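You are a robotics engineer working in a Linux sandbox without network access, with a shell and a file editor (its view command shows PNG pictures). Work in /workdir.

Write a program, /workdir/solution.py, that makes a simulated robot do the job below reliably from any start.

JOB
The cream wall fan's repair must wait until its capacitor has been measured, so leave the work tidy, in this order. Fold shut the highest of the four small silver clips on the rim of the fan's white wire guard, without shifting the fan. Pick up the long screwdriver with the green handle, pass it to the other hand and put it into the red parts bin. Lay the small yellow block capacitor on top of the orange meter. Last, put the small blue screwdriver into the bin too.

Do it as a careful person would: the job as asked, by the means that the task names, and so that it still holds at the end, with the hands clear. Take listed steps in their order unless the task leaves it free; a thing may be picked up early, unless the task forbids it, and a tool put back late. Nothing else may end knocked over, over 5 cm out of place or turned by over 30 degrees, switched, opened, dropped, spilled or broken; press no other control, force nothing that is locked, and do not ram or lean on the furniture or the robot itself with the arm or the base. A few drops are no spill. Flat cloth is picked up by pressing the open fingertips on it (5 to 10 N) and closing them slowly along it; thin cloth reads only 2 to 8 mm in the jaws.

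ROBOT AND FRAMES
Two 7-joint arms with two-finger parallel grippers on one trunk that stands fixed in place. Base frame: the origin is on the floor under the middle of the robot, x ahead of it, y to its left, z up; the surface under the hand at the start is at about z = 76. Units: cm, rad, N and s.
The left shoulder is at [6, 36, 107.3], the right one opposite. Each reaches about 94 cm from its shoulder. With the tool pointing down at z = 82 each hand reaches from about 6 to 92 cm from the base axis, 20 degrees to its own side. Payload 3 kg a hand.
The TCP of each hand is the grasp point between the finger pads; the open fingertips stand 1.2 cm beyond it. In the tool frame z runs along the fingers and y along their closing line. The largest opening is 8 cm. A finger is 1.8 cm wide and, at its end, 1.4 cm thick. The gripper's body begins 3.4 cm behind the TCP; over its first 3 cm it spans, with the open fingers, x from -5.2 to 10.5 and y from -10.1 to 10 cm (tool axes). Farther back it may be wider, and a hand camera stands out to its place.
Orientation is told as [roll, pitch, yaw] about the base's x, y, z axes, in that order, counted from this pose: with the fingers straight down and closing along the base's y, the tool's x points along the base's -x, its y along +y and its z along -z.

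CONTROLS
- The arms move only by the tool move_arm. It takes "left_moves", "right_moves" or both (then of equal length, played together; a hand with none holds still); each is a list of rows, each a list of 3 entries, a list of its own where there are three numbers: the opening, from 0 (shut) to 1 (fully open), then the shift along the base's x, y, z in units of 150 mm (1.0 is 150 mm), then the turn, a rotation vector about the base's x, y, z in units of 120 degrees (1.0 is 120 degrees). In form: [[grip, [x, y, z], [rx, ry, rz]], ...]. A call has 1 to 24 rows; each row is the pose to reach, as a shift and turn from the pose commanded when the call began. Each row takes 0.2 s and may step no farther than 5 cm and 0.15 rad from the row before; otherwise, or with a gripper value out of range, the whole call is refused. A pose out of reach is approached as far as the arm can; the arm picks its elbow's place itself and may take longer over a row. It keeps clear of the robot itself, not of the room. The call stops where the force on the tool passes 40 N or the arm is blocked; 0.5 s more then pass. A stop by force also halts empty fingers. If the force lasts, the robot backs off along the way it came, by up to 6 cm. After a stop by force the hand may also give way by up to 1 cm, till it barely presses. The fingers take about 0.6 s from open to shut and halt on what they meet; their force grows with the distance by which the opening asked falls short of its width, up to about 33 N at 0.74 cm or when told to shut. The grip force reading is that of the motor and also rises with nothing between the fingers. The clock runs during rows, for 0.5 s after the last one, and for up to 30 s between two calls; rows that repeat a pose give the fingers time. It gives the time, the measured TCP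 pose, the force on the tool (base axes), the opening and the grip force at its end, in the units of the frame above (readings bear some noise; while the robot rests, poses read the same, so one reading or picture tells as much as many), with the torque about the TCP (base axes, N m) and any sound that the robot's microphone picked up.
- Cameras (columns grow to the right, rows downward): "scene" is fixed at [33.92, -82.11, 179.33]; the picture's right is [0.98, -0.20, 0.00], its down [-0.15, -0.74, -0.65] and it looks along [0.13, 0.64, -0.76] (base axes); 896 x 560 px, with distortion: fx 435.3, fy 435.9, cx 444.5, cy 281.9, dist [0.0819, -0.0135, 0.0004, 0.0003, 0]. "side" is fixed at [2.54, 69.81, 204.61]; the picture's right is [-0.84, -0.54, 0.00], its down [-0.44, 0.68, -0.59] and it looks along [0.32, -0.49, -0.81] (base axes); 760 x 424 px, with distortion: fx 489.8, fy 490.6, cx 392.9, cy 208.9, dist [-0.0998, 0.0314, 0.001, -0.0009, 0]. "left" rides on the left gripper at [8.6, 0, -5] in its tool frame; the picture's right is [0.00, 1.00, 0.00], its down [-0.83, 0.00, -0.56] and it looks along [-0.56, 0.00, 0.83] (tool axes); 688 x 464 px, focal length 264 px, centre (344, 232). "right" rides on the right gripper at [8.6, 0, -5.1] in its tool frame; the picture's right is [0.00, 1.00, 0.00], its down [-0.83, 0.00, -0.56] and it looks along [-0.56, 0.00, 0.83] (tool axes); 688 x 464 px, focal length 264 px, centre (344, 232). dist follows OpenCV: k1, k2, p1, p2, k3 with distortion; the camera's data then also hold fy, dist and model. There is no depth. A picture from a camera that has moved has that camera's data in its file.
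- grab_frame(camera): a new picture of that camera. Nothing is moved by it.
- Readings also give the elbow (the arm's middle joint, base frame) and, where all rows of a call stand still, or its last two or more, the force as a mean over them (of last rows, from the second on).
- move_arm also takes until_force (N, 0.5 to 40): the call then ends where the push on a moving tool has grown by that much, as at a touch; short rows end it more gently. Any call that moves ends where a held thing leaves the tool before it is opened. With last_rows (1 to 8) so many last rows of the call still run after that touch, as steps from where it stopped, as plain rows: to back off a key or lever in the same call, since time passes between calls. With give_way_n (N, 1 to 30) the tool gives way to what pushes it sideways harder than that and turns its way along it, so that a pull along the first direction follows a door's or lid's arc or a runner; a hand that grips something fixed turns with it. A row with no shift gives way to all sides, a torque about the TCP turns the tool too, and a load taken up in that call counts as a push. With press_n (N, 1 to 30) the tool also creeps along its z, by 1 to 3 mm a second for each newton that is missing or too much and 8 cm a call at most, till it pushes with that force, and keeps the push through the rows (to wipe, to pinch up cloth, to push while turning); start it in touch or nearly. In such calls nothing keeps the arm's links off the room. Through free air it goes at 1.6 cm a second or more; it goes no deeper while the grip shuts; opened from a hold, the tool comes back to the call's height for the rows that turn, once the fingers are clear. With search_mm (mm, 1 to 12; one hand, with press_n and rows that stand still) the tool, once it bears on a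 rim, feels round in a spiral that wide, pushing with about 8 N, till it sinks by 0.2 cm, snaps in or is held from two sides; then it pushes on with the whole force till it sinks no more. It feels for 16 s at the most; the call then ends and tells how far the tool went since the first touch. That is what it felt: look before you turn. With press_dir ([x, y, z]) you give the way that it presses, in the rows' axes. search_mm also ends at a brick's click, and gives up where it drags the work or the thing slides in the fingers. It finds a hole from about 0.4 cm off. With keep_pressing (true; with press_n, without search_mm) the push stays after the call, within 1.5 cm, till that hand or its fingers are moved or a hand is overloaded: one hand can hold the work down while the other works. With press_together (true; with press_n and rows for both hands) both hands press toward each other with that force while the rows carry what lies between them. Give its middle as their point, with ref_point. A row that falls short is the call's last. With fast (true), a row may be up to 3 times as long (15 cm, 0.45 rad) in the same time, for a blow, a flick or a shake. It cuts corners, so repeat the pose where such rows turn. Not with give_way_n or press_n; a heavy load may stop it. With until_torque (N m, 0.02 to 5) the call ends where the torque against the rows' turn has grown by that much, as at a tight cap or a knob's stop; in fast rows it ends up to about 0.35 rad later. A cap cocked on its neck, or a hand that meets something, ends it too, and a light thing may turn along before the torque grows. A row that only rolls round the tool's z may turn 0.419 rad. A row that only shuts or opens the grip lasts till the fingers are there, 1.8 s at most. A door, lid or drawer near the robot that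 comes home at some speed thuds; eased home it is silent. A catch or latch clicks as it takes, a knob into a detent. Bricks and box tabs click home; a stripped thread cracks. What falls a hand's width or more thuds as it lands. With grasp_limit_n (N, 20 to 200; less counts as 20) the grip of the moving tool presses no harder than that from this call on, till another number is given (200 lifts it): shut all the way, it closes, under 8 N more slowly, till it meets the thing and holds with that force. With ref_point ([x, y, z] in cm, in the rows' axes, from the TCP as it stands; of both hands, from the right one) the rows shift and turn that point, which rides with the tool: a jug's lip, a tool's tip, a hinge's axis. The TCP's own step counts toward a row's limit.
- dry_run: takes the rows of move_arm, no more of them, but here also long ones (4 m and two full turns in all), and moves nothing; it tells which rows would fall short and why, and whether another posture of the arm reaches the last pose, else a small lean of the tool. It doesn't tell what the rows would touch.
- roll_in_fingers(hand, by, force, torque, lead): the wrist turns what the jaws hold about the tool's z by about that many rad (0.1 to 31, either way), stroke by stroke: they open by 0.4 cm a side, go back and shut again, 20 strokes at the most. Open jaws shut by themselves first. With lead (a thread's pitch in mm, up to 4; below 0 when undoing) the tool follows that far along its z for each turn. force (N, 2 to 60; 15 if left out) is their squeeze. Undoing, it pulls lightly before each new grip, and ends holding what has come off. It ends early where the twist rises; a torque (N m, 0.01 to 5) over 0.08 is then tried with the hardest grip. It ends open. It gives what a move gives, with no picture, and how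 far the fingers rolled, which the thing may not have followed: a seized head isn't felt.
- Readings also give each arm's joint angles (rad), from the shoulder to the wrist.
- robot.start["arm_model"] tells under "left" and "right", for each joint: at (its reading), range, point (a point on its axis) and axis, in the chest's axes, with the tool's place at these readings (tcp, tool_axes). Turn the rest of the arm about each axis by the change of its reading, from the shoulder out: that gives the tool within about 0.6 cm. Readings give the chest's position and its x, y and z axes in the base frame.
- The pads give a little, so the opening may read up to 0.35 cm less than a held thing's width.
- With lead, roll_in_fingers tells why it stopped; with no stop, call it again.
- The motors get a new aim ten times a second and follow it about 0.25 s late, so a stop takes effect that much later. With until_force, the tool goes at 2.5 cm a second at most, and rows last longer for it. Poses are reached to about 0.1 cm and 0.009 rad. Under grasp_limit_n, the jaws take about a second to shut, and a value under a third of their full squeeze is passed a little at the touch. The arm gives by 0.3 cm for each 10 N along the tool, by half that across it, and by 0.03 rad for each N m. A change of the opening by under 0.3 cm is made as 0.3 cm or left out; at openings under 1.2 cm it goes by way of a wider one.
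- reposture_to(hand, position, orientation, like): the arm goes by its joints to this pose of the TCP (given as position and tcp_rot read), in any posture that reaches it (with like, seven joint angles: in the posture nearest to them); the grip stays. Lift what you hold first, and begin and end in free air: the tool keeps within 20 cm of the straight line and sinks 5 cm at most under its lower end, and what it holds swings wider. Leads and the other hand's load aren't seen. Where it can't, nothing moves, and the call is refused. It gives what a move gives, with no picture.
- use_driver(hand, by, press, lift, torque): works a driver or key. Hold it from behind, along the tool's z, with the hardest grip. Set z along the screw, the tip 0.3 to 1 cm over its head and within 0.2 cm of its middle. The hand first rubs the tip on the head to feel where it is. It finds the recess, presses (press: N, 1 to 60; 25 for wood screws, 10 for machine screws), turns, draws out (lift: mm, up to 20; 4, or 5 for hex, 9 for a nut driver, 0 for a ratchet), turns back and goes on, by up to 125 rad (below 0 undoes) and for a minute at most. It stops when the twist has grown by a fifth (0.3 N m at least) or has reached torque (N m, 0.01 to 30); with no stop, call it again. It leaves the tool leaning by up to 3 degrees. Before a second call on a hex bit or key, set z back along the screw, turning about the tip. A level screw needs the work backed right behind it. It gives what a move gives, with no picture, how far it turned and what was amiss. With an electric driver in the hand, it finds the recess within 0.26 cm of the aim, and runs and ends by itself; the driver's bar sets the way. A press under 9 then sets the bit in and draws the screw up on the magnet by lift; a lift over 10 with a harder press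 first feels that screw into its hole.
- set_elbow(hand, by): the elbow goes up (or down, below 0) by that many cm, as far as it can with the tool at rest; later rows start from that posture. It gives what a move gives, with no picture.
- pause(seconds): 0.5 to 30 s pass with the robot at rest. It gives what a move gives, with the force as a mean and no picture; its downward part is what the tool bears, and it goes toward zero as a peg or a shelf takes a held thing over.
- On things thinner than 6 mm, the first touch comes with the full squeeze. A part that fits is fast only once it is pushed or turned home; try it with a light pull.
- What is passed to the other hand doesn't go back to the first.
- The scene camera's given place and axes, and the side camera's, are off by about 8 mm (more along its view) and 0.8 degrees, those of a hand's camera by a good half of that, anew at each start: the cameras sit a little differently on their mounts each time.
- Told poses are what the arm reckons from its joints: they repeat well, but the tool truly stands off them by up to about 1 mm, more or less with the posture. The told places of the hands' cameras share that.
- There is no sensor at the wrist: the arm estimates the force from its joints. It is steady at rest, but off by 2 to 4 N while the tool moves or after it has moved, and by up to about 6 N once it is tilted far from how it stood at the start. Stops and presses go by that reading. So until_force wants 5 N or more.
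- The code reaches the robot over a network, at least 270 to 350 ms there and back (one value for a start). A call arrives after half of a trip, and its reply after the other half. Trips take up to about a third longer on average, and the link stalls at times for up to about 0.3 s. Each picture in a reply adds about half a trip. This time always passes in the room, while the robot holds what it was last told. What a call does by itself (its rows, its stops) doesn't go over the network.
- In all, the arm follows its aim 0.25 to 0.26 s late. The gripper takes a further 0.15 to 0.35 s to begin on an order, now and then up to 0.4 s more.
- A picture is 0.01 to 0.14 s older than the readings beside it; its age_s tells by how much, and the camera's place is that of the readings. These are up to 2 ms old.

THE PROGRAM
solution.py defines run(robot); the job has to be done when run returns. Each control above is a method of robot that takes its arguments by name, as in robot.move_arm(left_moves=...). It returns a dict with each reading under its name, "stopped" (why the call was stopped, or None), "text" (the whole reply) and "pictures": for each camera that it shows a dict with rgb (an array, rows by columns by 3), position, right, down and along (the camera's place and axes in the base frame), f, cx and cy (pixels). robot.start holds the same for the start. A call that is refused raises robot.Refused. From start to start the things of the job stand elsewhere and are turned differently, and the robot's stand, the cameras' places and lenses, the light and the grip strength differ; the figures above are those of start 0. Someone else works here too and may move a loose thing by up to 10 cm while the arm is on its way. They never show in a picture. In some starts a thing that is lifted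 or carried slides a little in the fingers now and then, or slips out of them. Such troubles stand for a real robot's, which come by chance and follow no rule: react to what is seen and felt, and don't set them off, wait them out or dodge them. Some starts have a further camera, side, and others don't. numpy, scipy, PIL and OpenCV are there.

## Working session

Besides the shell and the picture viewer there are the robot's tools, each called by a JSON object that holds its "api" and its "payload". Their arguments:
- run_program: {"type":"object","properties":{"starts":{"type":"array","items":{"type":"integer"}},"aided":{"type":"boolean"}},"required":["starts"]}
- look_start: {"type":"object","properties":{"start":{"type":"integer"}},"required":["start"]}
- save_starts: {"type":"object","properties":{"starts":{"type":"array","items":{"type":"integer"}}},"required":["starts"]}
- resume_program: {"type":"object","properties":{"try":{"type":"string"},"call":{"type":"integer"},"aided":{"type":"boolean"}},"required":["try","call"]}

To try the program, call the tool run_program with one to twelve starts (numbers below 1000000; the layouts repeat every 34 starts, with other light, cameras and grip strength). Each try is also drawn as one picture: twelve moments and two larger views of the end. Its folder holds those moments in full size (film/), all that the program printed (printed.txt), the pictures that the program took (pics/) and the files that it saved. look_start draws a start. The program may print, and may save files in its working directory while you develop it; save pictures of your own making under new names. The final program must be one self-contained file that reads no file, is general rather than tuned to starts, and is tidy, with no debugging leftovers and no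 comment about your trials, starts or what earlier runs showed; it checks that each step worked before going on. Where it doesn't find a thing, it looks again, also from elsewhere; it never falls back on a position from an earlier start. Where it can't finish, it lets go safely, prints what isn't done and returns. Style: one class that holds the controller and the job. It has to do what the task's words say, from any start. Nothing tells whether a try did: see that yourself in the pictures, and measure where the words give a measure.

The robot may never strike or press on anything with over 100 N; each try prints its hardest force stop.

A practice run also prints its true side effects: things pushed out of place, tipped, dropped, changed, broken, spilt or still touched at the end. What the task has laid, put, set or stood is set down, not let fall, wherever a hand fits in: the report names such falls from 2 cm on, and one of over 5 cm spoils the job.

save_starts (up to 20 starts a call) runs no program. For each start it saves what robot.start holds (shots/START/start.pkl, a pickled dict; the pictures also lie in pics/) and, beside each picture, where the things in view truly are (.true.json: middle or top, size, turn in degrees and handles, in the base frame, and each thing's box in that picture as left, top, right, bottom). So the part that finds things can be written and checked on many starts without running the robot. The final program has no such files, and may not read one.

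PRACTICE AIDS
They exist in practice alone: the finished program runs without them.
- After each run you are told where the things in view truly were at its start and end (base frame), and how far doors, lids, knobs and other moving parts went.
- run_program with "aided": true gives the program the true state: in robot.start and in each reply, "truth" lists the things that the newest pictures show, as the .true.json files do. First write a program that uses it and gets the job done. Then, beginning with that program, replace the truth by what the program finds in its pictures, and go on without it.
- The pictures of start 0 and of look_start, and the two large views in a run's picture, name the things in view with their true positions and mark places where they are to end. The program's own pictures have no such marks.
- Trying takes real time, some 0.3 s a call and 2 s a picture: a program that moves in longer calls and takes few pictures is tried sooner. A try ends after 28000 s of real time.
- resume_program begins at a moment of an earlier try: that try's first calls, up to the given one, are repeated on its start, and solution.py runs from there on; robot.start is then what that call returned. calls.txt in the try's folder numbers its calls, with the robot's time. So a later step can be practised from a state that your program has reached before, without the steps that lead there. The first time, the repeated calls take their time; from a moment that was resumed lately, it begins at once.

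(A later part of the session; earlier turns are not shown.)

```bash
cd /workdir && cat src/steps.py
```

```text
    # ---- looking about

    def look_at(self, hand, target, distance, sight=-UP, yaws=range(0, 360, 30)):
        """Take a picture of a point, looking along the given line of sight as nearly as is easy."""
        self.park(OTHER[hand])
        options = []
        for yaw, pitch, roll in product(yaws, range(-40, 81, 20), (-40, -20, 0, 20, 40)):
            rot = tool_axes(yaw, pitch, roll)
            options.append(SimpleNamespace(p=target - rot @ (CAMERA_IN_TOOL + distance * SIGHT), rot=rot,
                                           penalty=4 * np.linalg.norm(rot @ SIGHT - sight) + 0.003 * abs(roll)))
        best = self.choose(hand, options, self.opening[hand], margin=6, entry=0 * UP)
        self.travel(hand, best.p, best.rot, best.q)
        if hand not in self.held and self.opening[hand] < 8:
            self.grip(hand, 8)
        return self.snap(hand)

    def look_round(self, hand, target, looks):
        """The pictures of a point from those of the given looks that the hand can take."""
        views, side = [], SIDE[hand]
        for sight, yaw, distance in looks:
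            with suppress(RuntimeError):
                views.append(self.look_at(hand, target, distance, np.multiply(sight, (1, side, 1)), [yaw * side]))
        return views

    def find_fan(self):
        """Look over the bench from high up, from ever new lookouts, till the pictures show the fan."""
        self.places.pop("fan", None)
        for lookout in self.lookouts:
            for hand, y in zip(SIDE, lookout):
                self.overviews += self.look_round(hand, np.array([80, y, BENCH]), OVERVIEW)
            if self.overviews and self.update("fan", self.overviews):
                return
        raise RuntimeError("the fan is nowhere to be seen")

    def survey(self):
        """Calibrate both hand cameras and find the things of the job, and the spare capacitor among them."""
        views = [self.snap(hand) for hand in SIDE]
        if "fan" not in self.places:
            self.find_fan()
        for hand in ("right", "left"):
            middle = np.array([43.0, 20.0 * SIDE[hand], BENCH])
            own = self.look_round(hand, middle, SURVEY)
            if len(own) < 3:
                raise RuntimeError(f"the {hand} camera could not be calibrated")
            self.calibrate(hand, own, middle)
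            views += own
        for name in SOLIDS:
            self.update(name, views)

    def find(self, name, hand=None):
        """Look straight down at a thing: where it is expected, and then all over the bench."""
        expected, loads = self.places.get(name, np.zeros(4))[:2], len(self.held)
        spots = sorted(product(*SEARCH), key=lambda spot: np.linalg.norm(spot - expected))
        if name in self.places:
            spots.insert(0, self.middle(name)[:2])
        for _ in range(len(spots) + 4):
            if not spots or len(self.held) < loads:
                break
            spot = spots.pop(0)
            with suppress(RuntimeError):
                view = self.look_at(hand or ("left" if spot[1] > 5 else "right"), np.append(spot, BENCH),
                                    46 if name == "bin" else 36)
                if self.update(name, [view]):
                    if np.linalg.norm(self.middle(name)[:2] - spot) < (3 if name == "bin" else 12):
                        return
                    spots.insert(0, self.middle(name)[:2])
        raise RuntimeError(f"the {name} was not found")

    def still_there(self, name, hand):
        """Look from where the hand is. Tells whether a thing still shows where it was thought to be."""
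        view, hulls = self.snap(hand), coloured_hulls(name)
        self.tinge(name, [view])
        place, score = self.fit(name, [view], self.places[name])
        before = placed(self.places[name], hulls)
        rays = before - self.camera(view)[0]
        across = np.linalg.norm(np.cross(placed(place, hulls) - before, rays), axis=-1) / np.linalg.norm(rays, axis=-1)
        return score > 0.3 and across.max() < (1.0 if name in GOALS else 1.3)

    # ---- the clip

    def find_rim(self, hand):
        """Take the fan's exact place from close looks at the rim of its guard."""
        if "fan" not in self.places:
            self.find_fan()
        place, views = self.places["fan"], []
        for sight in CLIP_SIGHTS:
            with suppress(RuntimeError):
                views.append(self.look_at(hand, placed(place, CLIP_HINGE), 20, turn(UP, place[3]) @ sight))
        place, clarity = self.fit_rim(views, place) if len(views) > 2 else (place, 0)
        if clarity < 0.7:
            del self.places["fan"]
            raise RuntimeError("the guard's rim did not show clearly")
        self.places["fan"] = place
        return place

    def shut_clip(self):
        """Draw the shut fingertips across the rim, so that they fold the clip over till it clicks."""
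        hand = "left"
        place = self.find_rim(hand)
        axis, radial = np.array([FAN_AXIS, CLIP_RADIAL]) @ turn(UP, place[3]).T
        rot = np.column_stack([-axis, np.cross(radial, axis), -radial])

        def tips_at(lead, height):
            return placed(place, CLIP_HINGE) + (lead - 0.9) * axis + (height + 1.2) * radial

        self.grip(hand, 0)
        self.go_to(hand, tips_at(-1.9, 9), rot)
        self.clicked, height = False, 0.88
        for _ in range(4):
            free = self.glide(hand, tips_at(-1.9, height), rot, step=0.5, until_force=8)
            for lead in (0.85, 1.05, 1.25):
                if free and not self.clicked:
                    free = self.glide(hand, tips_at(lead, height), rot, step=0.25, until_force=8)
            self.shift(hand, 0.6 * (radial - axis), step=0.3)
            self.glide(hand, tips_at(-1.9, 3), rot, step=1.0)
            if self.clicked:
                break
            height += -0.2 if free else 0.12
        self.glide(hand, tips_at(-1.9, 9), rot)
        if not self.clicked:
            raise RuntimeError("the clip did not click shut")

    # ---- picking up

    def usual_grasp(self, name):
        return "shaft" if name == "green" and self.passed else name

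    def plan_grasp(self, name, way, hand):
        """A hand's easiest grasp of a kind that takes a thing, and later sets it down, touching nothing else.

        The fingers may close somewhat askew, and so turn the thing, where it has the room for that.
        """
        place, sides, pitches = self.places[name], GRASPS[way]["sides"], GRASPS[way]["pitches"]
        skip = [name, "bench", "arm", *{self.support(self.middle(name))} - {"bin"}]
        skews, outline, found = (0, -12, 12, -24, 24, -35, 35), box_points(SOLIDS[name], 2), []
        for (side, (_, along, _, opening, dislike)), pitch in product(enumerate(sides), range(len(pitches))):
            load = hold(name, way, side, pitch)
            skewed = [(*placed(place, along * (X - turn(UP, skew) @ X)), place[3] + skew) for skew in skews]
            gaps = [self.distance(placed(turned, outline), skip).min() for turned in np.array(skewed)]
            options = [SimpleNamespace(p=p, rot=rot, hand=hand, opening=opening, load=load,
                                       penalty=0.04 * abs(skew) + (skew / 25) ** 2)
                       for p, rot, skew, gap in zip(*tool_poses(load, skewed), skews, gaps) if gap >= min(gaps[0], 1)]
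            with suppress(RuntimeError):
                best = self.choose(hand, options, opening, skip=skip, margin=2)
                best.cost += dislike + 0.03 * abs(pitches[pitch] - pitches[0])
                if name != "green":
                    ends = self.put_poses(load)
                    best.cost += self.choose(hand, ends, opening, skip=[*skip, GOALS[name], "green"]).cost
                found.append(best)
        return min(found, key=lambda option: option.cost, default=None)

    def pick(self, name):
        """Pick a thing up, with whichever hand does it more easily. One that lies awkwardly is moved first."""
        hands = [self.keeper] if name == "green" and self.keeper else SIDE
        for way in [self.usual_grasp(name)] + ["makeshift"] * (name == "green"):
            grasps = [grasp for grasp in (self.plan_grasp(name, way, hand) for hand in hands) if grasp]
            if grasps:
                self.take(min(grasps, key=lambda option: option.cost))
                if way != "makeshift":
                    return
                self.set_aside(*self.held)
                break
        else:
            self.nudge(name, max(SIDE, key=lambda hand: SIDE[hand] * self.places[name][1] + 60 * (hand in hands)))
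        raise RuntimeError(f"the {name} had to be moved into the open first")

    def take(self, grasp):
        """Carry a planned grasp out, with a look from above and another one before the fingers close."""
        hand, name = grasp.hand, grasp.load.name
        before = self.places[name]
        if name == "blue":
            self.find("bin", hand)
        self.park(OTHER[hand])
        self.travel(hand, grasp.p + HOVER * UP, grasp.rot, grasp.q)
        if not self.update(name, [self.snap(hand)]) or self.apart(name, self.places[name], before) > 1.2:
            raise RuntimeError(f"the {name} is not where it was seen")
        place = self.places[name]
        rot = turn(UP, place[3] - before[3]) @ grasp.rot
        p = placed(place, (grasp.p - before[:3]) @ turn(UP, before[3]))
        self.grip(hand, grasp.opening)
        self.glide(hand, p + 4 * UP, rot, until_force=12)
        if not self.glide(hand, p, rot, step=0.5, until_force=8):
            self.shift(hand, 0.3 * UP)
            place[2] += self.pose(hand)[0][2] - p[2] - 0.3
        if not self.still_there(name, hand):
            self.glide(hand, p + HOVER * UP)
            raise RuntimeError(f"the {name} is not between the fingers")
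        grasp.load.width = self.close_on(grasp)
        if grasp.load.width < 0.08:
            raise RuntimeError(f"the fingers closed beside the {name}")
        self.held[hand] = grasp.load
        del self.places[name]
        if name == "green":
            self.keeper = hand
        self.shift(hand, 6 * UP, step=1.0)

    def close_on(self, grasp, retries=2):
        """Shut the fingers and return their width. Cloth that comes in too is stripped off along the thing."""
        width = self.grip(grasp.hand, 0)
        if width < grasp.load.width + 0.07 or not retries:
            return width
        self.grip(grasp.hand, width + 0.6)
        self.shift(grasp.hand, 2.5 * UP, step=1.0)
        self.shift(grasp.hand, -2.35 * UP, step=0.5, until_force=8)
        return self.close_on(grasp, retries - 1)

    def nudge(self, name, hand):
        """Push a thing that cannot be taken toward the open bench, with the shut fingertips."""
        place, spot, options = self.places[name], self.middle(name), []
        for angle in (0, 90, 180, 270):
            way = turn(UP, place[3] + angle) @ X
            behind = ((spot - placed(place, box_points(SOLIDS[name], 20))) @ way).max() + 2.3
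            clearance = self.distance(spot + UP + np.outer(range(2, 11, 2), way), [name])
            if clearance.min() > 0.5 and way @ (OPEN_BENCH - spot) > -6:
                options += [SimpleNamespace(p=spot - behind * way + 1.85 * UP, rot=tool_axes(yaw, pitch), way=way,
                                            penalty=-0.3 * min(clearance[-1], 10))
                            for yaw, pitch in product(range(0, 360, 15), (0, 25, 48, -25))]
        self.park(OTHER[hand])
        best = self.choose(hand, options, 0, skip=[name, "bench"])
        self.travel(hand, best.p + HOVER * UP, best.rot, best.q)
        self.grip(hand, 0)
        if not self.glide(hand, best.p, best.rot, step=0.5, until_force=8):
            self.shift(hand, 0.3 * UP)
        self.shift(hand, 10 * best.way, step=0.4, until_force=8)
        self.shift(hand, HOVER * UP - best.way)

    def hand_over(self, giver):
        """One hand holds the green screwdriver out, and the other takes it by the shaft."""
        taker, load, side = OTHER[giver], self.held[giver], -SIDE[giver]
        (_, along, _, opening, _), = GRASPS["shaft"]["sides"]
        spot, upright = np.array([along, 0, SOLIDS["green"][5] / 2]), tool_axes(0, GRASPS["shaft"]["pitches"][0])
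        take_axes = turn(X, -90 * side) @ upright
        take_tcp = spot - 0.5 * take_axes[:, 2]
        self.park(taker)
        self.check_load(giver)
        heading, roll, x, y, height = np.array(list(product(*MEETINGS))).T
        axes = Rotation.from_euler("ZX", side * np.column_stack([heading, roll]), degrees=True).as_matrix()
        origin, here = np.column_stack([x, side * y, BENCH + height]), self.pose(giver)[0]
        give_rot, take_rot = axes @ load.axes.T, axes @ take_axes
        give_p, take_p = origin - give_rot @ load.origin, origin + axes @ take_tcp
        give_q, give_cost = self.costs(giver, give_p, give_rot, 5.5, margin=5)
        take_q, take_cost = self.costs(taker, take_p, take_rot, opening, ["arm"], 5, -9 * take_rot[:, :, 2])
        beneath = np.hstack([np.linspace(here, origin, 8, axis=1), np.linspace(give_p, take_p, 3, axis=1)])
        beneath[..., 2] = BENCH + 1
        cost = (give_cost + take_cost + 0.1 * height + 0.02 * np.linalg.norm(give_p - here, axis=1)
                + 0.25 * np.maximum(0, 8 - self.distance(beneath, ["spare", "blue", "capacitor"]).min(1)))
        best = cost.argmin()
        if not np.isfinite(cost[best]):
            raise RuntimeError("there is no room for passing the screwdriver")
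        self.travel(giver, give_p[best], give_rot[best], give_q[best])
        way_out = -9 * take_rot[best][:, 2]
        self.travel(taker, take_p[best] + way_out, take_rot[best], take_q[best])
        self.grip(taker, 5)
        self.check_load(giver, taker)
        p, rot = self.pose(giver)
        axes = rot @ load.axes
        arrived = self.glide(taker, p + rot @ load.origin + axes @ take_tcp, axes @ take_axes, 1.0, until_force=8)
        if not arrived or not 0.08 < self.grip(taker, 0) < 1:
            self.grip(taker, 5)
            self.shift(taker, way_out)
            raise RuntimeError(f"the {taker} hand did not get hold of the shaft")
        self.held[taker] = SimpleNamespace(name="green", axes=upright.T, origin=0.5 * UP - spot @ upright,
                                           width=self.state[taker + "_grip_width"])
        self.keeper, self.passed = taker, True
        self.release(giver, -9 * rot[:, 2])
        del self.places["green"]

    # ---- putting down

    def put_poses(self, load):
        """The tool's poses for setting a load down at its goal."""
        place = self.places[GOALS[load.name]]
        if load.name == "capacitor":
            rots = [(turn(UP, place[3] + yaw + skew) @ load.axes.T, skew) for yaw in (0, 180) for skew in (0, -15, 15)]
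            return [SimpleNamespace(p=placed(place, [0, 0.35, FLOORS["meter"]]) - rot @ load.origin, rot=rot,
                                    penalty=0.2 * abs(skew)) for rot, skew in rots]
        if load.name == "green":
            butt = tool_axes(0) @ (load.origin + load.axes @ [SOLIDS["green"][0], 0, SOLIDS["green"][5] / 2])
            along, height = min(6.5, -8.5 - butt[0]), max(9.5, -butt[2])
            return [SimpleNamespace(p=placed(place, turn(UP, yaw + skew) @ [along, 0, height]),
                                    rot=tool_axes(place[3] + yaw + skew), penalty=(skew / 14) ** 2)
                    for yaw in (90, -90) for skew in (0, -12, 12, -24, 24)]
        return [SimpleNamespace(p=placed(place, [-4.45 * way, -2.3, 3.8]), penalty=0,
                                rot=tool_axes(place[3] + 90 - 90 * way, 33, -8 * way)) for way in (1, -1)]

    def underside(self, hand, p, rot):
        """The height of a load's lowest point, with the hand at a pose."""
        load = self.held[hand]
        corners = np.vstack([*coloured_hulls(load.name), (SOLIDS[load.name][1], 0, SOLIDS[load.name][5] / 2)])
        return ((corners @ load.axes.T + load.origin) @ rot.T + p)[:, 2].min()

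    def put(self, hand):
        """Carry the load to the bin or the meter, lower it till it is down, and let go."""
        self.park(OTHER[hand])
        load = self.held[hand]
        goal = GOALS[load.name]
        for _ in range(4):
            options = self.put_poses(load)
            rise = (BENCH + SOLIDS[goal][5] + 3.3 - self.underside(hand, options[0].p, options[0].rot)) * UP
            best = self.choose(hand, options, load.width + 1.6, skip=[goal, "bench", "green"], margin=2, entry=rise)
            self.travel(hand, best.p + rise, best.rot, best.q)
            if load.name == "green" and not self.check_load(hand):
                continue
            if self.still_there(goal, hand):
                if goal == "meter":
                    allowed = 1.5 if self.lower(hand, best.p, best.rot) else -np.inf
                else:
                    allowed = 3.3
                    if not self.glide(hand, best.p, best.rot, step=0.5, until_force=7):
                        self.shift(hand, 0.1 * UP)
                if self.underside(hand, *self.pose(hand)) - BENCH - FLOORS[goal] < allowed:
                    self.release(hand, rise + 2 * UP)
                    return
                self.glide(hand, best.p + rise)
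            self.find(goal, hand)
        raise RuntimeError(f"the {load.name} could not be set down at the {goal}")

    def set_aside(self, hand):
        """Lay the load down on a free part of the bench, where the usual grasp can take it again."""
        self.park(OTHER[hand])
        load, limits = self.held[hand], dict(opening=6, skip=["bench"], margin=5)
        places = list(product(*SPARE_SPOTS, [BENCH], range(0, 360, 30)))
        _, later = self.costs(hand, *tool_poses(hold(load.name, self.usual_grasp(load.name)), places), **limits)
        options = [SimpleNamespace(p=p, rot=rot, penalty=min(cost, 20) + 0.04 * np.linalg.norm(p - OPEN_BENCH))
                   for p, rot, cost in zip(*tool_poses(load, places), later)]
        best = self.choose(hand, options, **limits)
        self.travel(hand, best.p + 8 * UP, best.rot, best.q)
        self.lower(hand, best.p, best.rot)
        self.release(hand, HOVER * UP)

    # ---- the job

    def bring(self, name):
        """Take a thing to its goal, and look whether it lies there. A load that fails twice is taken anew."""
        goal = GOALS[name]
        self.setbacks = self.setbacks + 1 if self.held else 0
        if self.setbacks > 1:
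            self.set_aside(*self.held)
        if not self.held:
            if goal not in self.places:
                self.find(goal)
            self.find(name)
            if self.support(self.middle(name)) != goal:
                self.pick(name)
        if self.held:
            if name == "green" and not self.passed:
                self.hand_over(*self.held)
            hand, = self.held
            self.put(hand)
            view = self.look_at(hand, self.places[goal][:3], 42)
            if not (self.update(goal, [view]) and self.update(name, [view])):
                raise RuntimeError(f"the {name} was not seen at the {goal}")
        if self.support(self.middle(name)) != goal:
            raise RuntimeError(f"the {name} lies beside the {goal}")
        if name == "green" and not self.passed:
            raise RuntimeError("it lies in the bin but has not been passed over")

    def attempt(self, title, action, *arguments, tries=3):
        """Try an action a few times, but not on and on against the same trouble. Tells whether it worked."""
        troubles = []
        for _ in range(tries):
            try:
                action(*arguments)
                return True
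            except (RuntimeError, self.robot.Refused) as trouble:
                print(f"Trying to {title}: {trouble}.")
                troubles.append(str(trouble))
                if troubles.count(troubles[-1]) > 4:
                    break
        return False

    def run(self):
        steps = [("find the things", 3, self.survey), ("shut the clip", 4, self.shut_clip),
                 ("pass the green screwdriver over and put it in the bin", 12, self.bring, "green"),
                 ("lay the capacitor on the meter", 12, self.bring, "capacitor"),
                 ("put the blue screwdriver in the bin", 12, self.bring, "blue")]
        while steps:
            title, tries, *action = steps[0]
            if not self.attempt(title, *action, tries=tries):
                break
            steps.pop(0)
        for hand in list(self.held):
            self.attempt("lay the load down", self.set_aside, hand)
        for hand in sorted(SIDE, key=lambda hand: self.pose(hand)[0][2], reverse=True):
            self.attempt("take the hands clear", self.park, hand)
        print("Not done: " + "; ".join(title for title, *_ in steps) + "." if steps else "All done.")


def run(robot):
    Job(robot).run()
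```

```bash
cd /workdir && cat src/motion.py src/cam.py src/vis.py
```

```text
    # ---- motion

    def command(self, control, **arguments):
        """Call a control, keep its readings and notice a load that has left the fingers."""
        self.state = getattr(self.robot, control)(**arguments)
        self.clicked |= "click" in self.state["text"]
        for hand, load in list(self.held.items()):
            if self.state[hand + "_grip_width"] < 0.4 * load.width:
                self.forget_load(hand)
                raise RuntimeError(f"the {load.name} left the {hand} hand")

    def forget_load(self, hand):
        """From now on, expect the load under where the hand had it."""
        load, (p, rot) = self.held.pop(hand), self.pose(hand)
        origin, heading = p + rot @ load.origin, rot @ load.axes[:, 0]
        self.places[load.name] = np.array([*origin[:2], BENCH, np.degrees(np.arctan2(heading[1], heading[0]))])

    def follow(self, hand, points, rots, **limits):
        """Move through closely spaced poses. Tells whether the hand got to the last one."""
        for first in range(0, len(points), MOST_ROWS):
            rows, (here, axes) = slice(first, first + MOST_ROWS), self.pose(hand)
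            shifts = (points[rows] - here) / 15
            twists = Rotation.from_matrix(rots[rows] @ axes.T).as_rotvec() / np.radians(120)
            moves = [[self.opening[hand] / 8, *row] for row in zip(shifts.tolist(), twists.tolist())]
            self.command("move_arm", **{hand + "_moves": moves}, **limits)
            if self.state["stopped"] or not self.is_at(hand, points[rows][-1], rots[rows][-1]):
                return False
        return True

    def is_at(self, hand, p, rot):
        here, axes = self.pose(hand)
        return np.linalg.norm(here - p) < 0.8 and Rotation.from_matrix(rot @ axes.T).magnitude() < 0.04

    def glide(self, hand, p, rot=None, step=2.5, **limits):
        """Move in a straight line. Tells whether the hand got there."""
        here, axes = self.pose(hand)
        twist = np.zeros(3) if rot is None else Rotation.from_matrix(rot @ axes.T).as_rotvec()
        count = 1 + int(max(np.linalg.norm(p - here) / step, np.linalg.norm(twist) / 0.1))
        shares = np.arange(1, count + 1)[:, None] / count
        return self.follow(hand, here + shares * (p - here), Rotation.from_rotvec(shares * twist).as_matrix() @ axes,
                           **limits)

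    def shift(self, hand, by, **manner):
        return self.glide(hand, self.pose(hand)[0] + by, **manner)

    def grip(self, hand, opening):
        """Set the fingers' opening and return the width that they stop at."""
        self.opening[hand] = opening
        self.command("move_arm", **{hand + "_moves": [[opening / 8, [0, 0, 0], [0, 0, 0]]] * 2})
        return self.state[hand + "_grip_width"]

    def swing(self, hand, way):
        """Move quickly by the joints: in one arc where that is roomy and fairly straight, or else half by half."""
        arc = np.linspace(way[0], way[-1], len(way))
        tcp, tool, _, _ = self.chain(hand, arc)
        bulge = np.linalg.norm(tcp - np.linspace(tcp[0], tcp[-1], len(way)), axis=1).max()
        on_arc, on_way = [self.room(hand, postures, self.opening[hand]).min() for postures in (arc, way)]
        if bulge < 18 and on_arc > min(4, on_way - 0.5):
            with suppress(self.robot.Refused):
                self.command("reposture_to", hand=hand, position=tcp[-1].tolist(), like=way[-1].tolist(),
                             orientation=Rotation.from_matrix(tool[-1] @ TOOL_DOWN).as_euler("xyz").tolist())
                return not self.state["stopped"]
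        half = len(way) // 2
        return len(way) > 2 and self.swing(hand, way[:half + 1]) and self.swing(hand, way[half:])

    def carry(self, hand, way):
        """Move slowly along the poses that some postures give, and see to it that the arm ends in the last one."""
        tcp, tool, _, _ = self.chain(hand, way)
        turns = Rotation.from_matrix(tool[1:] @ tool[:-1].transpose(0, 2, 1)).magnitude()
        rows = np.append(0, np.cumsum(np.hypot(np.linalg.norm(np.diff(tcp, axis=0), axis=1) / 2.5, turns / 0.1) + 0.01))
        ticks = np.linspace(0, rows[-1], 2 + int(rows[-1]))[1:]
        points, rots, _, _ = self.chain(hand, np.column_stack([np.interp(ticks, rows, angles) for angles in way.T]))
        if self.follow(hand, points, rots) and np.abs(self.joints(hand) - way[-1]).max() < 0.6:
            return True
        return self.swing(hand, np.linspace(self.joints(hand)[0], way[-1], len(way)))

    def ways(self, hand, p, rot, q):
        """Ways to above a pose, as postures, from low to high: straight lines, and arcs of the joints."""
        here, axes = self.pose(hand)
        for level in BENCH + np.arange(8 if hand in self.held else 14, 60, 3):
            ends = np.maximum([here, p], (-np.inf, -np.inf, level))
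            angles, strain = self.solve(hand, ends, np.array([axes, rot]), np.vstack([self.joints(hand), q]))
            if np.isfinite(strain).all():
                arc = np.linspace(*angles, 17)
                line, strain = self.solve(hand, np.linspace(*ends, 17), self.chain(hand, arc)[1], arc)
                if np.isfinite(strain).all() and np.abs(np.diff(line, axis=0)).max() < 0.5:
                    yield line
                yield arc

    def route(self, hand, p, rot, q):
        """The first way with ample room, or else the roomiest one that touches nothing."""
        least, best = min(0.0, self.room(hand, self.joints(hand), self.opening[hand])[0] - 0.3), None
        for way in self.ways(hand, p, rot, q):
            room = self.room(hand, way[1:-1], self.opening[hand]).min()
            if room > 3:
                return way
            if room > least:
                least, best = room + 0.5, way
        return best

    def travel(self, hand, p, rot, q):
        """Go to a pose, over what stands about. A load is carried slowly and no higher than need be."""
        way = self.route(hand, p, rot, q)
        if way is not None:
            rise = self.chain(hand, way[:1])[0][0, 2] - self.pose(hand)[0][2]
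            if rise > 0.5:
                self.shift(hand, rise * UP)
            if (self.carry if hand in self.held else self.swing)(hand, way):
                if np.linalg.norm(self.pose(hand)[0] - p) > 0.3:
                    self.glide(hand, p, rot)
        if not self.is_at(hand, p, rot):
            self.refused[hand].append(q)
            raise RuntimeError(f"the {hand} arm found no way")

    def go_to(self, hand, p, rot):
        q, strain = self.solve(hand, np.array([p]), np.array([rot]))
        if not np.isfinite(strain[0]):
            raise RuntimeError(f"a pose is out of the {hand} arm's reach")
        self.travel(hand, p, rot, q[0])

    def park(self, hand):
        p = PARKING * (1, SIDE[hand], 1)
        if np.linalg.norm(self.pose(hand)[0] - p) > 2:
            self.travel(hand, p, TOOL_DOWN, self.parked[hand][0])

    def lower(self, hand, p, rot):
        """Let a load down, slowly near the pose where it should touch. Tells whether it did touch."""
        touched = not (self.glide(hand, p + 0.8 * UP, rot, step=0.6, until_force=9)
                       and self.glide(hand, p - 1.2 * UP, rot, step=0.15, until_force=7))
        if touched:
            self.shift(hand, 0.1 * UP)
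        return touched

    def release(self, hand, way_out):
        """Open the fingers a little and draw the hand back."""
        width = self.held[hand].width
        self.forget_load(hand)
        self.grip(hand, min(8.0, width + 1.6))
        self.shift(hand, 0.3 * way_out, step=1.0)
        self.shift(hand, 0.7 * way_out)

    # ---- the hand cameras

    def snap(self, hand):
        """Take a picture. Its clear pixels are those beside the fingers, whose grey gives the camera's tint."""
        picture = self.robot.grab_frame(camera=hand)["pictures"][hand]
        axes = np.column_stack([picture[key] for key in ("right", "down", "along")])
        view = SimpleNamespace(hand=hand, rgb=cv2.GaussianBlur(np.float32(picture["rgb"]), (0, 0), 0.7),
                               origin=np.array(picture["position"]), axes=Rotation.from_matrix(axes).as_matrix(),
                               focal=picture["f"], centre=np.array([picture["cx"], picture["cy"]]))
        p, rot = self.pose(hand)
        fingers = finger_hulls(self.state[hand + "_grip_width"]) @ rot.T + p
        view.clear = draw(view.rgb.shape[:2], self.project(view, fingers)) == 0
        greys = view.rgb[~view.clear]
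        greys = greys[(greys.min(1) > 0.65 * greys.max(1)) & (greys.min(1) > 60) & (greys.max(1) < 245)]
        if len(greys) > 200:
            self.tints[hand].append(np.median(greys / greys[:, 1:2], axis=0))
        return view

    def camera(self, view):
        """Where the camera truly was and how it was turned."""
        shift, twist = self.mount[view.hand].reshape(2, 3)
        return view.origin + view.axes @ shift, view.axes @ cv2.Rodrigues(twist)[0]

    def project(self, view, points):
        origin, axes = self.camera(view)
        local = (points - origin) @ axes
        return view.centre + view.focal * local[..., :2] / np.maximum(local[..., 2:], 0.5)

    def cast(self, view, pixels, height):
        """The points at a height that some pixels show."""
        origin, axes = self.camera(view)
        rays = (pixels - view.centre) / view.focal @ axes[:, :2].T + axes[:, 2]
        return origin + rays * (height - origin[2]) / np.minimum(rays[..., 2:], -0.01)

    def sample(self, view, image, points):
        """An image's values where points show in it, and zero outside of it."""
        pixels = np.float32(self.project(view, points))
        return cv2.remap(np.float32(image), pixels[..., 0], pixels[..., 1], cv2.INTER_LINEAR)

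    def match_grain(self, views, middle, reach):
        """Pairs of pixels that show the same spot of the bench, as (view, view, pixel, pixel)."""
        cell, half = 0.08, 14
        ticks = np.arange(-22, 22, cell)
        grid = middle + ticks[:, None] * X + ticks[:, None, None] * Y
        flats, seen = [], []
        for view in views:
            flat = self.sample(view, np.log(view.rgb.sum(2) + 10), grid)
            flats.append(cv2.GaussianBlur(flat, (0, 0), 0.7) - cv2.GaussianBlur(flat, (0, 0), 6))
            seen.append(cv2.erode(np.uint8(self.sample(view, view.clear, grid)), np.ones((41, 41)), borderValue=0))
        pairs = []
        for a, b in combinations(range(len(views)), 2):
            corners = cv2.goodFeaturesToTrack(flats[a], 150, 0.001, half, mask=seen[a] & seen[b], blockSize=7)
            for u, v in [] if corners is None else corners[:, 0]:
                fits = cv2.matchTemplate(cv2.getRectSubPix(flats[b], (2 * (half + reach) + 1,) * 2, (u, v)),
                                         cv2.getRectSubPix(flats[a], (2 * half + 1,) * 2, (u, v)),
                                         cv2.TM_CCOEFF_NORMED)
                _, best, _, (i, j) = cv2.minMaxLoc(fits)
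                if best > 0.75 and 0 < min(i, j) and max(i, j) < 2 * reach:
                    low, high = fits[[j, j - 1], [i - 1, i]], fits[[j, j + 1], [i + 1, i]]
                    shift = np.array([i, j]) - reach + (low - high) / (2 * (low + high - 2 * best) - 1e-9)
                    spot = grid[int(v), int(u)]
                    pairs.append([a, b, *self.project(views[a], spot),
                                  *self.project(views[b], spot + cell * np.append(shift, 0))])
        return np.reshape(pairs, (-1, 6))

    def pad_corners(self, views):
        """The corners where the dark pads meet the pale fingers: their places in the last view, and their pixels."""
        view, (p, rot) = views[-1], self.pose(views[-1].hand)
        shade = np.log(np.mean([each.rgb for each in views], (0, 3)) + 15)
        edges = np.linspace(0.15, 1, 10)[:, None, None] * [(0, 0, 1.3), (0, -0.75, -0.85)]
        paler = np.array([(0, 0.04, 0), (0, 0.03, -0.026)])
        shifts = np.array([(0, y, z) for y, z in product(np.arange(-1.6, 1.6, 0.025), repeat=2)])
        corners, pixels = [], []
        for side in (-1, 1):
            corner, axes = PAD_CORNER + self.state[view.hand + "_grip_width"] / 2 * Y, (rot * (1, side, 1)).T
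            pale, dark = [self.sample(view, shade, (corner + shifts[:, None] + line.reshape(-1, 3)) @ axes + p)
                          for line in (edges + paler, edges - paler)]
            contrast = np.maximum((pale - dark).reshape(len(shifts), -1, 2).mean(1), 0).prod(1)
            corners.append(corner @ axes + p)
            pixels.append(self.project(view, corners[-1] + shifts[contrast.argmax()] @ axes))
        return np.array(corners), np.array(pixels)

    def calibrate(self, hand, views, middle):
        """Find how the camera sits on the hand, from the bench's grain and the fingers."""
        def mismatch(mount):
            self.mount[hand] = mount
            gaps = np.zeros((len(pairs), 3))
            for (index, view), (end, sign) in product(enumerate(views), enumerate((1, -1))):
                rows = pairs[:, end] == index
                gaps[rows] += sign * self.cast(view, pairs[rows, 2 + 2 * end:4 + 2 * end], BENCH)
            pads = np.tile(0.04 * (self.project(views[-1], corners) - pixels).ravel(), 40)
            return np.concatenate([gaps[:, :2].ravel(), pads, mount * [0.03, 0.03, 0.03, 2, 2, 2]])

        for reach in (18, 5):
            pairs = self.match_grain(views, middle, reach)
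            corners, pixels = self.pad_corners(views)
            self.mount[hand] = least_squares(mismatch, self.mount[hand], loss="cauchy", f_scale=0.06).x

    # ---- finding things in pictures

    def tinge(self, name, views):
        """Give each view weights from -1 to 1: how surely each pixel has a thing's colour."""
        for view in views:
            rgb = np.float32(view.rgb / np.median(self.tints[view.hand], axis=0)) + 6
            top = rgb.max(2)
            weights = np.clip(np.min(COLOURS[name](*(rgb / top[..., None]).transpose(2, 0, 1), top), 0), -1, 1)
            glare = view.rgb.min(2) > 225
            view.weights = np.where(glare, np.maximum(weights, 0), weights) * view.clear

    def cover(self, views, hulls):
        """The sum of the weights that some bodies would cover."""
        total = 0.0
        for view in views:
            canvas = draw(view.clear.shape, self.project(view, hulls))
            u, v, width, height = cv2.boundingRect(canvas)
            total += np.sum(canvas[v:v + height, u:u + width] * view.weights[v:v + height, u:u + width]) / 255
        return total

    def likeness(self, view, hulls):
        """From 0 to 1: how well a view shows the colour on some bodies and not round them, if it shows them."""
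        pixels = self.project(view, hulls)
        canvas = draw(view.clear.shape, pixels)
        whole = cv2.contourArea(cv2.convexHull(np.float32(pixels.reshape(-1, 2))))
        inside = (canvas > 127) & view.clear
        around = halo(canvas, 0.12 * np.sqrt(inside.sum())) & view.clear
        if inside.sum() < 30 or around.sum() < 30:
            return 0.0
        contrast = (view.weights[inside] > 0).mean() - (view.weights[around] > 0).mean()
        return max(0.0, contrast) * min(1.0, inside.sum() / min(0.5 * whole, 6000))

    def shaft_shows(self, name, view, place):
        """From 0 to 1: how clearly a thin line runs where a screwdriver's shaft would be."""
        along = np.linspace(HANDLES[name][-1][0] + 0.8, SOLIDS[name][1] - 0.5, 12)
        lines = along[:, None] * X + np.arange(-0.9, 1, 0.15)[:, None, None] * Y + SOLIDS[name][5] / 2 * UP
        shades = self.sample(view, np.log(view.rgb[..., 2] + 15), placed(place, lines))
        left, right = shades[5:8] - shades[1:4], shades[5:8] - shades[9:12]
        ridge = np.minimum(np.abs(left), np.abs(right)) * (left * right > 0) * shades.all(0)
        return np.tanh(5 * ridge).mean(1).max()

    def guesses(self, name, views):
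        """The places where a thing's outline, as seen from above, best fits its colour in the views."""
        hulls = coloured_hulls(name)
        size = np.abs(hulls[..., :2]).max()
        cell = np.clip(size / 25, 0.2, 0.8)
        grid = np.arange(10, 130, cell)[:, None] * X + np.arange(-90, 110, cell)[:, None, None] * Y
        level = (BENCH + np.median(hulls[..., 2])) * UP
        evidence = sum(self.sample(view, np.maximum(view.weights, 0), grid + level) for view in views)
        half, yaws, fits = int(1.5 * size / cell) + 2, range(0, 360, 12), []
        for yaw in yaws:
            stamp = draw((2 * half + 1,) * 2, (hulls @ turn(UP, yaw).T)[..., :2] / cell + half)
            band = halo(stamp, 0.2 * np.sqrt(np.count_nonzero(stamp)))
            fits.append(cv2.filter2D(evidence, -1, stamp / stamp.sum() - band / band.sum()))
        best, turns, found = np.max(fits, 0), np.argmax(fits, 0), []
        least = max(0.15, 0.3 * best.max())
        while len(found) < 4 and best.max() > least:
            row, column = np.unravel_index(best.argmax(), best.shape)
            found.append(np.array([*grid[row, column, :2], BENCH, yaws[turns[row, column]]]))
            cv2.circle(best, (int(column), int(row)), int(size / cell), 0, -1)
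        return found

    def fit(self, name, views, guess):
        """The place near a guess where a thing best covers its colour, and how well it shows there."""
        hulls = coloured_hulls(name)
        size = np.abs(hulls[..., :2]).max()

        def place_of(values):
            return np.insert(values, 2, guess[2])

        shows = np.array([self.likeness(view, placed(guess, hulls)) for view in views])
        best = [views[k] for k in np.argsort(-shows)[:5] if shows[k] >= 0.6 * shows.max()]
        values = guess[[0, 1, 3]]
        for step in (0.3 + 0.08 * size, 0.4):
            values = descend(lambda v: -self.cover(best, placed(place_of(v), hulls)), values,
                             (step, step, np.degrees(step / size)))
        place = place_of(values)
        shows = [self.likeness(view, placed(place, hulls))
                 + (0.15 * self.shaft_shows(name, view, place) - 0.08 if name in HANDLES else 0) for view in best]
        return place, np.mean(shows) + 0.03 * (len(best) - 1)

    def locate(self, name, views):
        """Where some views show a thing, or None. Places far out in the pictures count for less."""
        self.tinge(name, views)
        last, middle = self.places.get(name), coloured_hulls(name).mean((0, 1)) * (1, 1, 0)

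        def fits_round(guess):
            spot = placed(guess, middle)
            spot[2] = BENCH + (FLOORS[self.support(spot)] if name in GOALS else 0)
            yaws = guess[3] + np.array(LOOKALIKE_TURNS.get(name, [0]))
            return [self.fit(name, views, np.append(spot - turn(UP, yaw) @ middle, yaw)) for yaw in yaws]

        fits = [] if last is None else fits_round(last)
        if not any(score > 0.8 and self.apart(name, place, last) < 3 for place, score in fits):
            fits += [fit for guess in self.guesses(name, views) for fit in fits_round(guess)]
        centre = np.mean([self.cast(view, view.centre, BENCH) for view in views], axis=0)
        doubt = 0.01 / np.sqrt(len(views))
        merits = [score * (score > 0.45) - doubt * np.linalg.norm(place[:3] - centre) for place, score in fits]
        return fits[np.argmax(merits)][0] if max(merits, default=0) > 0.25 else None

    def update(self, name, views):
        """Take a thing's place from some views. Tells whether they show it."""
        place = self.locate(name, views)
        if place is not None:
            self.places[name] = place
        return place is not None

    def middle(self, name):
        """The point under the middle of a thing's coloured parts."""
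        return placed(self.places[name], coloured_hulls(name).mean((0, 1)) * (1, 1, 0))

    def support(self, point):
        """What a thing at a point would lie on."""
        for name in ("bin", "meter"):
            if name in self.places:
                local = (point - self.places[name][:3]) @ turn(UP, self.places[name][3])
                if (np.abs(local[:2]) < SOLIDS[name][1:4:2]).all():
                    return name
        return "bench"

    @staticmethod
    def apart(name, place, other):
        """How far a thing's coloured parts move from one place to another."""
        hulls = coloured_hulls(name)
        return np.abs(placed(place, hulls) - placed(other, hulls))[..., :2].max()

    def fit_rim(self, views, place):
        """The fan's exact place, from both edges of its guard's rim, and how clearly these show."""
        spokes = np.array([turn(FAN_AXIS, angle) @ CLIP_RADIAL for angle in np.linspace(-100, 100, 120)])
        rim = RIM_CENTRE + RIM_RADIUS * spokes
        probes = []
        for view in views:
            rays = rim - (self.camera(view)[0] - place[:3]) @ turn(UP, place[3])
            rays /= np.linalg.norm(rays, axis=1, keepdims=True)
            across = np.cross(rays, np.cross(FAN_AXIS, spokes))
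            across /= np.linalg.norm(across, axis=1, keepdims=True)
            in_front = np.sum(rays * spokes, axis=1) < np.where(rays @ FAN_AXIS > -0.15, -0.3, 1)
            probes.append((view, np.log(view.rgb[..., 2] + 15) * view.clear, in_front,
                           np.vstack([rim + offset * across - CLIP_HINGE for offset in (-0.34, -0.1, 0.34, 0.1)])))

        def clarity(poses):
            total = np.zeros(len(poses))
            turns = Rotation.from_rotvec(np.outer(poses[:, 3], UP), degrees=True).as_matrix()
            for view, shade, in_front, points in probes:
                shades = self.sample(view, shade, points @ turns.transpose(0, 2, 1) + poses[:, None, :3])
                shades = shades.reshape(len(poses), 2, 2, -1)
                steps = np.tanh(3 * (shades[:, :, 1] - shades[:, :, 0])) * (shades > 2.7).all(2) * in_front
                edges = steps.reshape(len(poses), 2, -1, 6).mean(3)
                total += (np.abs(edges.sum(1)) + edges.sum(1) / 2 + np.abs(edges).min(1)).mean(1) / len(views)
            return total

        shifts = [(x, y, 0, 0) for x, y in product(np.arange(-4.5, 4.6, 0.3), repeat=2)]
        grids = [np.append(placed(place, CLIP_HINGE), place[3] + spin) + shifts for spin in range(-8, 9, 2)]
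        starts = [grid[clarity(grid).argmax()] for grid in grids]
        ends = np.array([descend(lambda pose: -clarity(pose[None])[0], start, (0.2, 0.2, 0, 1)) for start in starts])
        best = ends[clarity(ends).argmax()]
        return np.append(placed(best, -CLIP_HINGE), best[3]), clarity(best[None])[0]

    def check_load(self, hand, *other_cameras):
        """See how a load lies in the fingers, where it can slide and swivel. Tells whether it lies as before."""
        load, (p, rot) = self.held[hand], self.pose(hand)
        views = [self.snap(camera) for camera in (hand, *other_cameras)]
        views[0].clear[:] = True
        self.tinge(load.name, views)
        hulls = coloured_hulls(load.name) @ load.axes.T + load.origin
        area = 1 + sum(np.count_nonzero(draw(view.clear.shape, self.project(view, hulls @ rot.T + p)))
                       for view in views)

        def cost(change):
            swivel, slide = turn(Y, change[1]), change * (1, 0, 1)
            unlikely = 0.01 * np.linalg.norm(change * (1, 0.1, 1)) + 0.02 * (slide @ swivel @ load.axes[:, 2]) ** 2
            return unlikely - self.cover(views, (hulls @ swivel.T + slide) @ rot.T + p) / area

        change = min((descend(cost, angle * Y, (0.5, 6, 0.5)) for angle in range(-60, 61, 20)), key=cost)
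        load.axes = turn(Y, change[1]) @ load.axes
        load.origin = turn(Y, change[1]) @ load.origin + change * (1, 0, 1)
        return np.linalg.norm(change * (1, 0.1, 1)) < 0.6
```

```bash
cd /workdir && cat t33.py vo.py t28.py sm.sh lg.sh; cat src/dev.py
```

```text
from vo import *
import json
def truth(s):
    T={}
    for f in glob.glob(f'shots/{s}/pics/*.true.json'):
        d=json.load(open(f)); d=d if isinstance(d,list) else d.get('things',d)
        for t in d: T[t['name']]=t
    return T
if __name__=='__main__':
  j=mkjob(); print(j.parked)
  for h in SIDE: j.state[h+'_joint angles']=j.parked[h][0]
  sph=np.hstack(j.arm_spheres('right',j.parked['right']))[0]; print(sph.round(0))
  for s in range(34):
    t=truth(s)['odds bin']; j.places={'bin':tplace('bin',t),'fan':np.array([100,40,76,30.])}
    l=hold('green','shaft'); j.held={'left':l}; opts=j.put_poses(l)
    rise=(BENCH+12.5+3.3-j.underside('left',opts[0].p,opts[0].rot))*UP
    out=[]
    for o in opts:
        r=[]
        for p in (o.p,o.p+rise):
            q,c=j.solve('left',p[None],o.rot[None]); f,g,_=j.arm_spheres('left',q)
            pts=np.vstack([finger_points(2).reshape(-1,3),box_points(SOLIDS['green'],4)@l.axes.T+l.origin])@o.rot.T+p
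            D=[np.linalg.norm(a[:,None]-sph,axis=-1)-k for a,k in((f[0],12.5),(g[0],12.5),(pts,6.5))]
            r.append([round(float(d.min()),1) for d in D]+[round(float(c[0]),1)])
        out.append(r)
    if min(min(min(x[:3]) for x in r) for r in out)<5: print(s,j.places['bin'].round(),out)
# offline vision harness
from vl import *
from offl import build
import types,time,os,sys
from scipy.spatial.transform import Rotation as Rot
PARTS=['head','geom','motion','cam']+(['vis'] if os.path.exists('/workdir/src/vis.py') else [])+['steps']
ns=build(PARTS); globals().update({k:v for k,v in ns.items() if not k.startswith('__') and k!='run'})
RUNS=['010_start%d'%s for s in (0,2,4,6,7,15,19,29)]+['008_start1']
def mkjob(run=None):
    r=types.SimpleNamespace(start=pickle.load(open('/workdir/shots/0/start.pkl','rb')))
    j=ns['Job'](r); j.state=dict(j.state)
    if run and os.path.exists(f'/workdir/runs/{run}/cal.pkl'): j.mount,t=pickle.load(open(f'/workdir/runs/{run}/cal.pkl','rb')); j.tints={h:[t[h]]*50 for h in t}
    elif run:
        d=vload(run,count(run)-1)
        if 'tint' in d: j.mount=d['mount']; j.tints={h:[t]*50 for h,t in d['tint'].items()}
        if 'tints' in d: j.mount,j.tints=d['mount'],d['tints']
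    return j
def view(j,run,k):
    d=vload(run,k)
    for h in('left','right'):
        p,R=d['poses'][h]; j.state[h+'_position']=p; j.state[h+'_tcp_rot']=Rot.from_matrix(R@TOOL_DOWN).as_euler('xyz'); j.state[h+'_grip_width']=d['widths'][h]; j.state[h+'_joint angles']=d['joints'][h][0]
    j.held={h:types.SimpleNamespace(**l) for h,l in d['held'].items()}
    j.robot.grab_frame=lambda camera:{'pictures':{camera:d['pic']}}
    v=j.snap(d['hand']); v.d=d; return v
def tplace(k,t):
    if k=='fan': return np.array([t['pivot'][0]+12.53,t['pivot'][1]-6.55,76,30.27])
    return np.array([*t['centre'][:2],t['foot_top_z'][0],t['yaw']])
def over(v,canvas):
    im=v.d['bgr'].copy()
    for s,c in((1,(0,255,0)),(-1,(255,0,255))):
        cs,_=cv2.findContours(np.uint8(s*canvas>0.5),cv2.RETR_LIST,cv2.CHAIN_APPROX_NONE); cv2.drawContours(im,cs,-1,c,1)
    return im
from t26 import *
class Stop(Exception): pass
for kind in sys.argv[2:]:
    c=collections.Counter(); bad=[]; aside=[]; t=time.time()
    for s,j,name in cases(kind,int(sys.argv[1])):
        if kind=='green_giver': j.keeper='right'
        if kind=='blue_wall':
            rng=np.random.default_rng(int(j.places[name][3]*100)); b=j.places['bin']; g=rng.uniform(1,7); k=rng.choice([-1,1])
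            loc=[k*(7.5+g),rng.uniform(-10,10),0] if rng.random()<.6 else [rng.uniform(-6,6),k*(11.75+g),0]
            xy=placed(b,loc); j.places[name]=np.array([*xy,b[3]+(90 if abs(loc[0])>7.5 else 0)+rng.choice([0,180])+rng.normal()*5])
            if xy[0]<edge(j)[0]+1: continue
        for h,q in (('left',[-1.1,-0.2,0,1.9,0,1.5,-1.1]),('right',[-1.1,-0.2,0,1.9,0,1.5,-1.1])): j.state=dict(j.state); j.state[h+'_joint angles']=q
        j.park=lambda h:None; log=[]
        def take(g): log.append('take'); g.load.width=2; j.held[g.hand]=g.load; j.keeper=g.hand if name=='green' else None; del j.places[name]
        def travel(h,p,R,q):
            f=sys._getframe(1); log.append(f.f_code.co_name)
            if log[-1]=='set_aside':
                l=j.held[h]; j.held={}; o=p-8*UP+R@l.origin; d=R@l.axes[:,0]; j.places[name]=np.array([*o,np.degrees(np.arctan2(d[1],d[0]))])
                g=j.plan_grasp(name,j.usual_grasp(name),h); aside.append((round(f.f_locals['best'].cost,1),g and round(g.cost,1)))
            else: j.places[name]=j.places[name]+np.append(8*f.f_locals['best'].way,0)
            raise RuntimeError('moved')
        j.take=take; j.travel=travel; P=j.places[name].copy()
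        for k in range(5):
            try: j.pick(name); break
            except RuntimeError as e:
                if str(e)!='moved': log.append('FAIL'); bad.append((s,P[[0,1,3]].round().astype(int).tolist(),len(log),round(float(j.distance(j.middle(name)[None]+UP,[name])[0]),1))); break
        c[' '.join(log)]+=1
        if len(log)>6: print('LOOP',s,P.round())
    print(kind,dict(c),'%.0fs'%(time.time()-t),bad[:20],'aside worst',sorted([(float(a),b and float(b)) for a,b in aside],key=lambda a:-a[0])[:6])
#!/bin/bash
# summary of dev logs of one run number
for r in runs/$1_start*; do echo "== $(basename $r) $(grep -m1 '^LOC fan' $r/log.txt | sed 's/.*err//; s/BIG//' | cut -c1-30) $(grep '^RIM' $r/log.txt | sed 's/.*clarity//' | tr '\n' ' ') sweeps:$(grep -c 'shut_clip.glide' $r/log.txt)"
grep -E "^(PRINT T|PRINT N|REFUSED)|BIG|^LOC.*None|blocked|passes|40 N|thud|close_on.shift" $r/log.txt | grep -v "^LOC fan" | cut -c1-${2:-130} | uniq | head -${3:-14}; done
#!/bin/bash
# short log
grep -E "^(LOC|STILL|RIM|CAL|LOAD|STEP|PRINT|REFUSED)|heard|force|block" runs/$1/log.txt | cut -c1-${2:-190}

import pickle, sys, traceback, time
NAMES={'green screwdriver':'green','odds bin':'bin','old capacitor':'capacitor','capacitor meter':'meter','small blue screwdriver':'blue','new black capacitor':'spare'}
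def _place(k,t):
    if k=='fan': return np.array([t['pivot'][0]+12.53,t['pivot'][1]-6.55,76,30.27])
    p=np.array([*t['centre'][:2],t['foot_top_z'][0],t['yaw']])
    if k in('capacitor','spare'): p[:3]=placed(p,[-0.33,0,0])
    return p
class Dev(Job):
    def __init__(s,robot):
        super().__init__(robot); s.n=0; s.tr={}; s.note(robot.start); s.log=open('log.txt','w',buffering=1)
        class Spy:
            Refused=robot.Refused
            def __getattr__(_,k): return getattr(robot,k)
            def grab_frame(_,camera): s.last_reply=robot.grab_frame(camera=camera); return s.last_reply
        s.robot=Spy()
    def say(s,*a): print(*a,file=s.log)
    def note(s,r):
        out={}
        for t in r.get('truth') or []:
            k='fan' if t['name']=='upper loop-side guard clip' else NAMES.get(t['name'],t['name'])
            out[k]=t
        s.tr.update(out); return out
    def where(s):
        f=sys._getframe(2); tags=[]
        while f and f.f_code.co_name!='run':
            if f.f_code.co_name not in('<listcomp>','attempt','follow','command','bring','<genexpr>'): tags.append(f.f_code.co_name)
            f=f.f_back
        return '.'.join(reversed(tags))
    def snap(s,hand):
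        v=super().snap(hand); now=s.note(s.last_reply); tag=s.where()
        p=dict(s.last_reply['pictures'][hand]); rgb=p.pop('rgb')
        held={h:dict(vars(l)) for h,l in s.held.items()}
        pickle.dump(dict(hand=hand,tag=tag,pic=p,png=cv2.imencode('.png',rgb[...,::-1])[1],truth=now,alltruth=dict(s.tr),held=held,
            poses={h:s.pose(h) for h in SIDE},widths={h:s.state[h+'_grip_width'] for h in SIDE},joints={h:s.joints(h) for h in SIDE},places=dict(s.places),mount=dict(s.mount),tints={h:list(t) for h,t in s.tints.items()}),open(f'v{s.n:03d}.pkl','wb'))
        s.say(f'  [pic {s.n} {hand} {tag}]'); s.n+=1
        return v
    def command(s,control,**a):
        h=a.get('hand') or ('left' if 'left_moves' in a else 'right')
        try: super().command(control,**a)
        except s.robot.Refused as e: s.say('REFUSED',control,h,str(e)[:200],a.get('position')); raise
        finally:
            st=s.state
            extra=[l[-60:] for l in st['text'].split('\n') if 'heard' in l or 'reach' in l]
            s.say(f"  {st['clock']:.0f} {s.where()} {h[0]} {np.round(st[h+'_position'],1).tolist()} F{np.round(st[h+'_wrist_force'],0).astype(int).tolist()} w{st[h+'_grip_width']} q{np.round(st[h+'_joint angles'],1).tolist()}",(st['stopped'] or '')[:70],*extra)
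    def err(s,name,p):
        if name not in s.tr or p is None: return ''
        t=_place(name,s.tr[name]); per=180 if name in('capacitor','spare') else 360
        e=np.array([*(p-t)[:3],(p[3]-t[3]+per/2)%per-per/2])
        return 'err '+str(e.round(2).tolist())+(' BIG' if np.abs(e*[1,1,0,0.12]).max()>0.6 else '')
    def locate(s,name,views):
        s.fits=[]; p=super().locate(name,views)
        s.say('LOC',name,None if p is None else p.round(1).tolist(),s.err(name,p),[(round(float(c),2),*q[[0,1,3]].round().astype(int).tolist()) for q,c in sorted(s.fits,key=lambda f:-f[1])[:3]]); return p
    def fit(s,name,views,guess):
        p,c=super().fit(name,views,guess); s.fits.append((p,c))
        if sys._getframe(1).f_code.co_name=='still_there': s.say('STILL',name,'score %.2f apart %.2f'%(c,s.apart(name,p,guess)),s.err(name,guess))
        return p,c
    def fit_rim(s,views,place):
        p,c=super().fit_rim(views,place); e=''
        if 'fan' in s.tr: e=((placed(p,CLIP_HINGE)-s.tr['fan']['pivot'])@turn(UP,30.27)@np.c_[FAN_AXIS,CLIP_RADIAL,np.cross(FAN_AXIS,CLIP_RADIAL)]).round(2)
        s.say('RIM',p.round(2),'clarity %.2f'%c,e); return p,c
    def calibrate(s,hand,*a):
        super().calibrate(hand,*a); s.say('CAL',hand,s.mount[hand][:3].round(2),np.degrees(s.mount[hand][3:]).round(2),np.median(s.tints[hand],0).round(2))
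    def check_load(s,hand,*o):
        l=s.held[hand]; o0,a0=l.origin.copy(),l.axes.copy(); r=super().check_load(hand,*o); M=l.axes@a0.T; p,R=s.pose(hand); e=''
        if l.name in s.tr: e=((np.array(s.tr[l.name]['centre'])-p)@R-l.origin-l.axes@[0,0,SOLIDS[l.name][5]/2]).round(1)
        s.say('LOAD',r,(l.origin-M@o0).round(1),round(np.degrees(np.arctan2(M[0,2],M[0,0]))),e); return r
    def attempt(s,title,action,*a,**k):
        s.say('STEP',title); return super().attempt(title,action,*a,**k)
def run(robot):
    import builtins
    j=Dev(robot)
    def pr(*a,**k):
        builtins.print(*a,**k)
        if 'file' not in k: builtins.print('PRINT',*a,file=j.log)
    globals()['print']=pr
    j.run()
```

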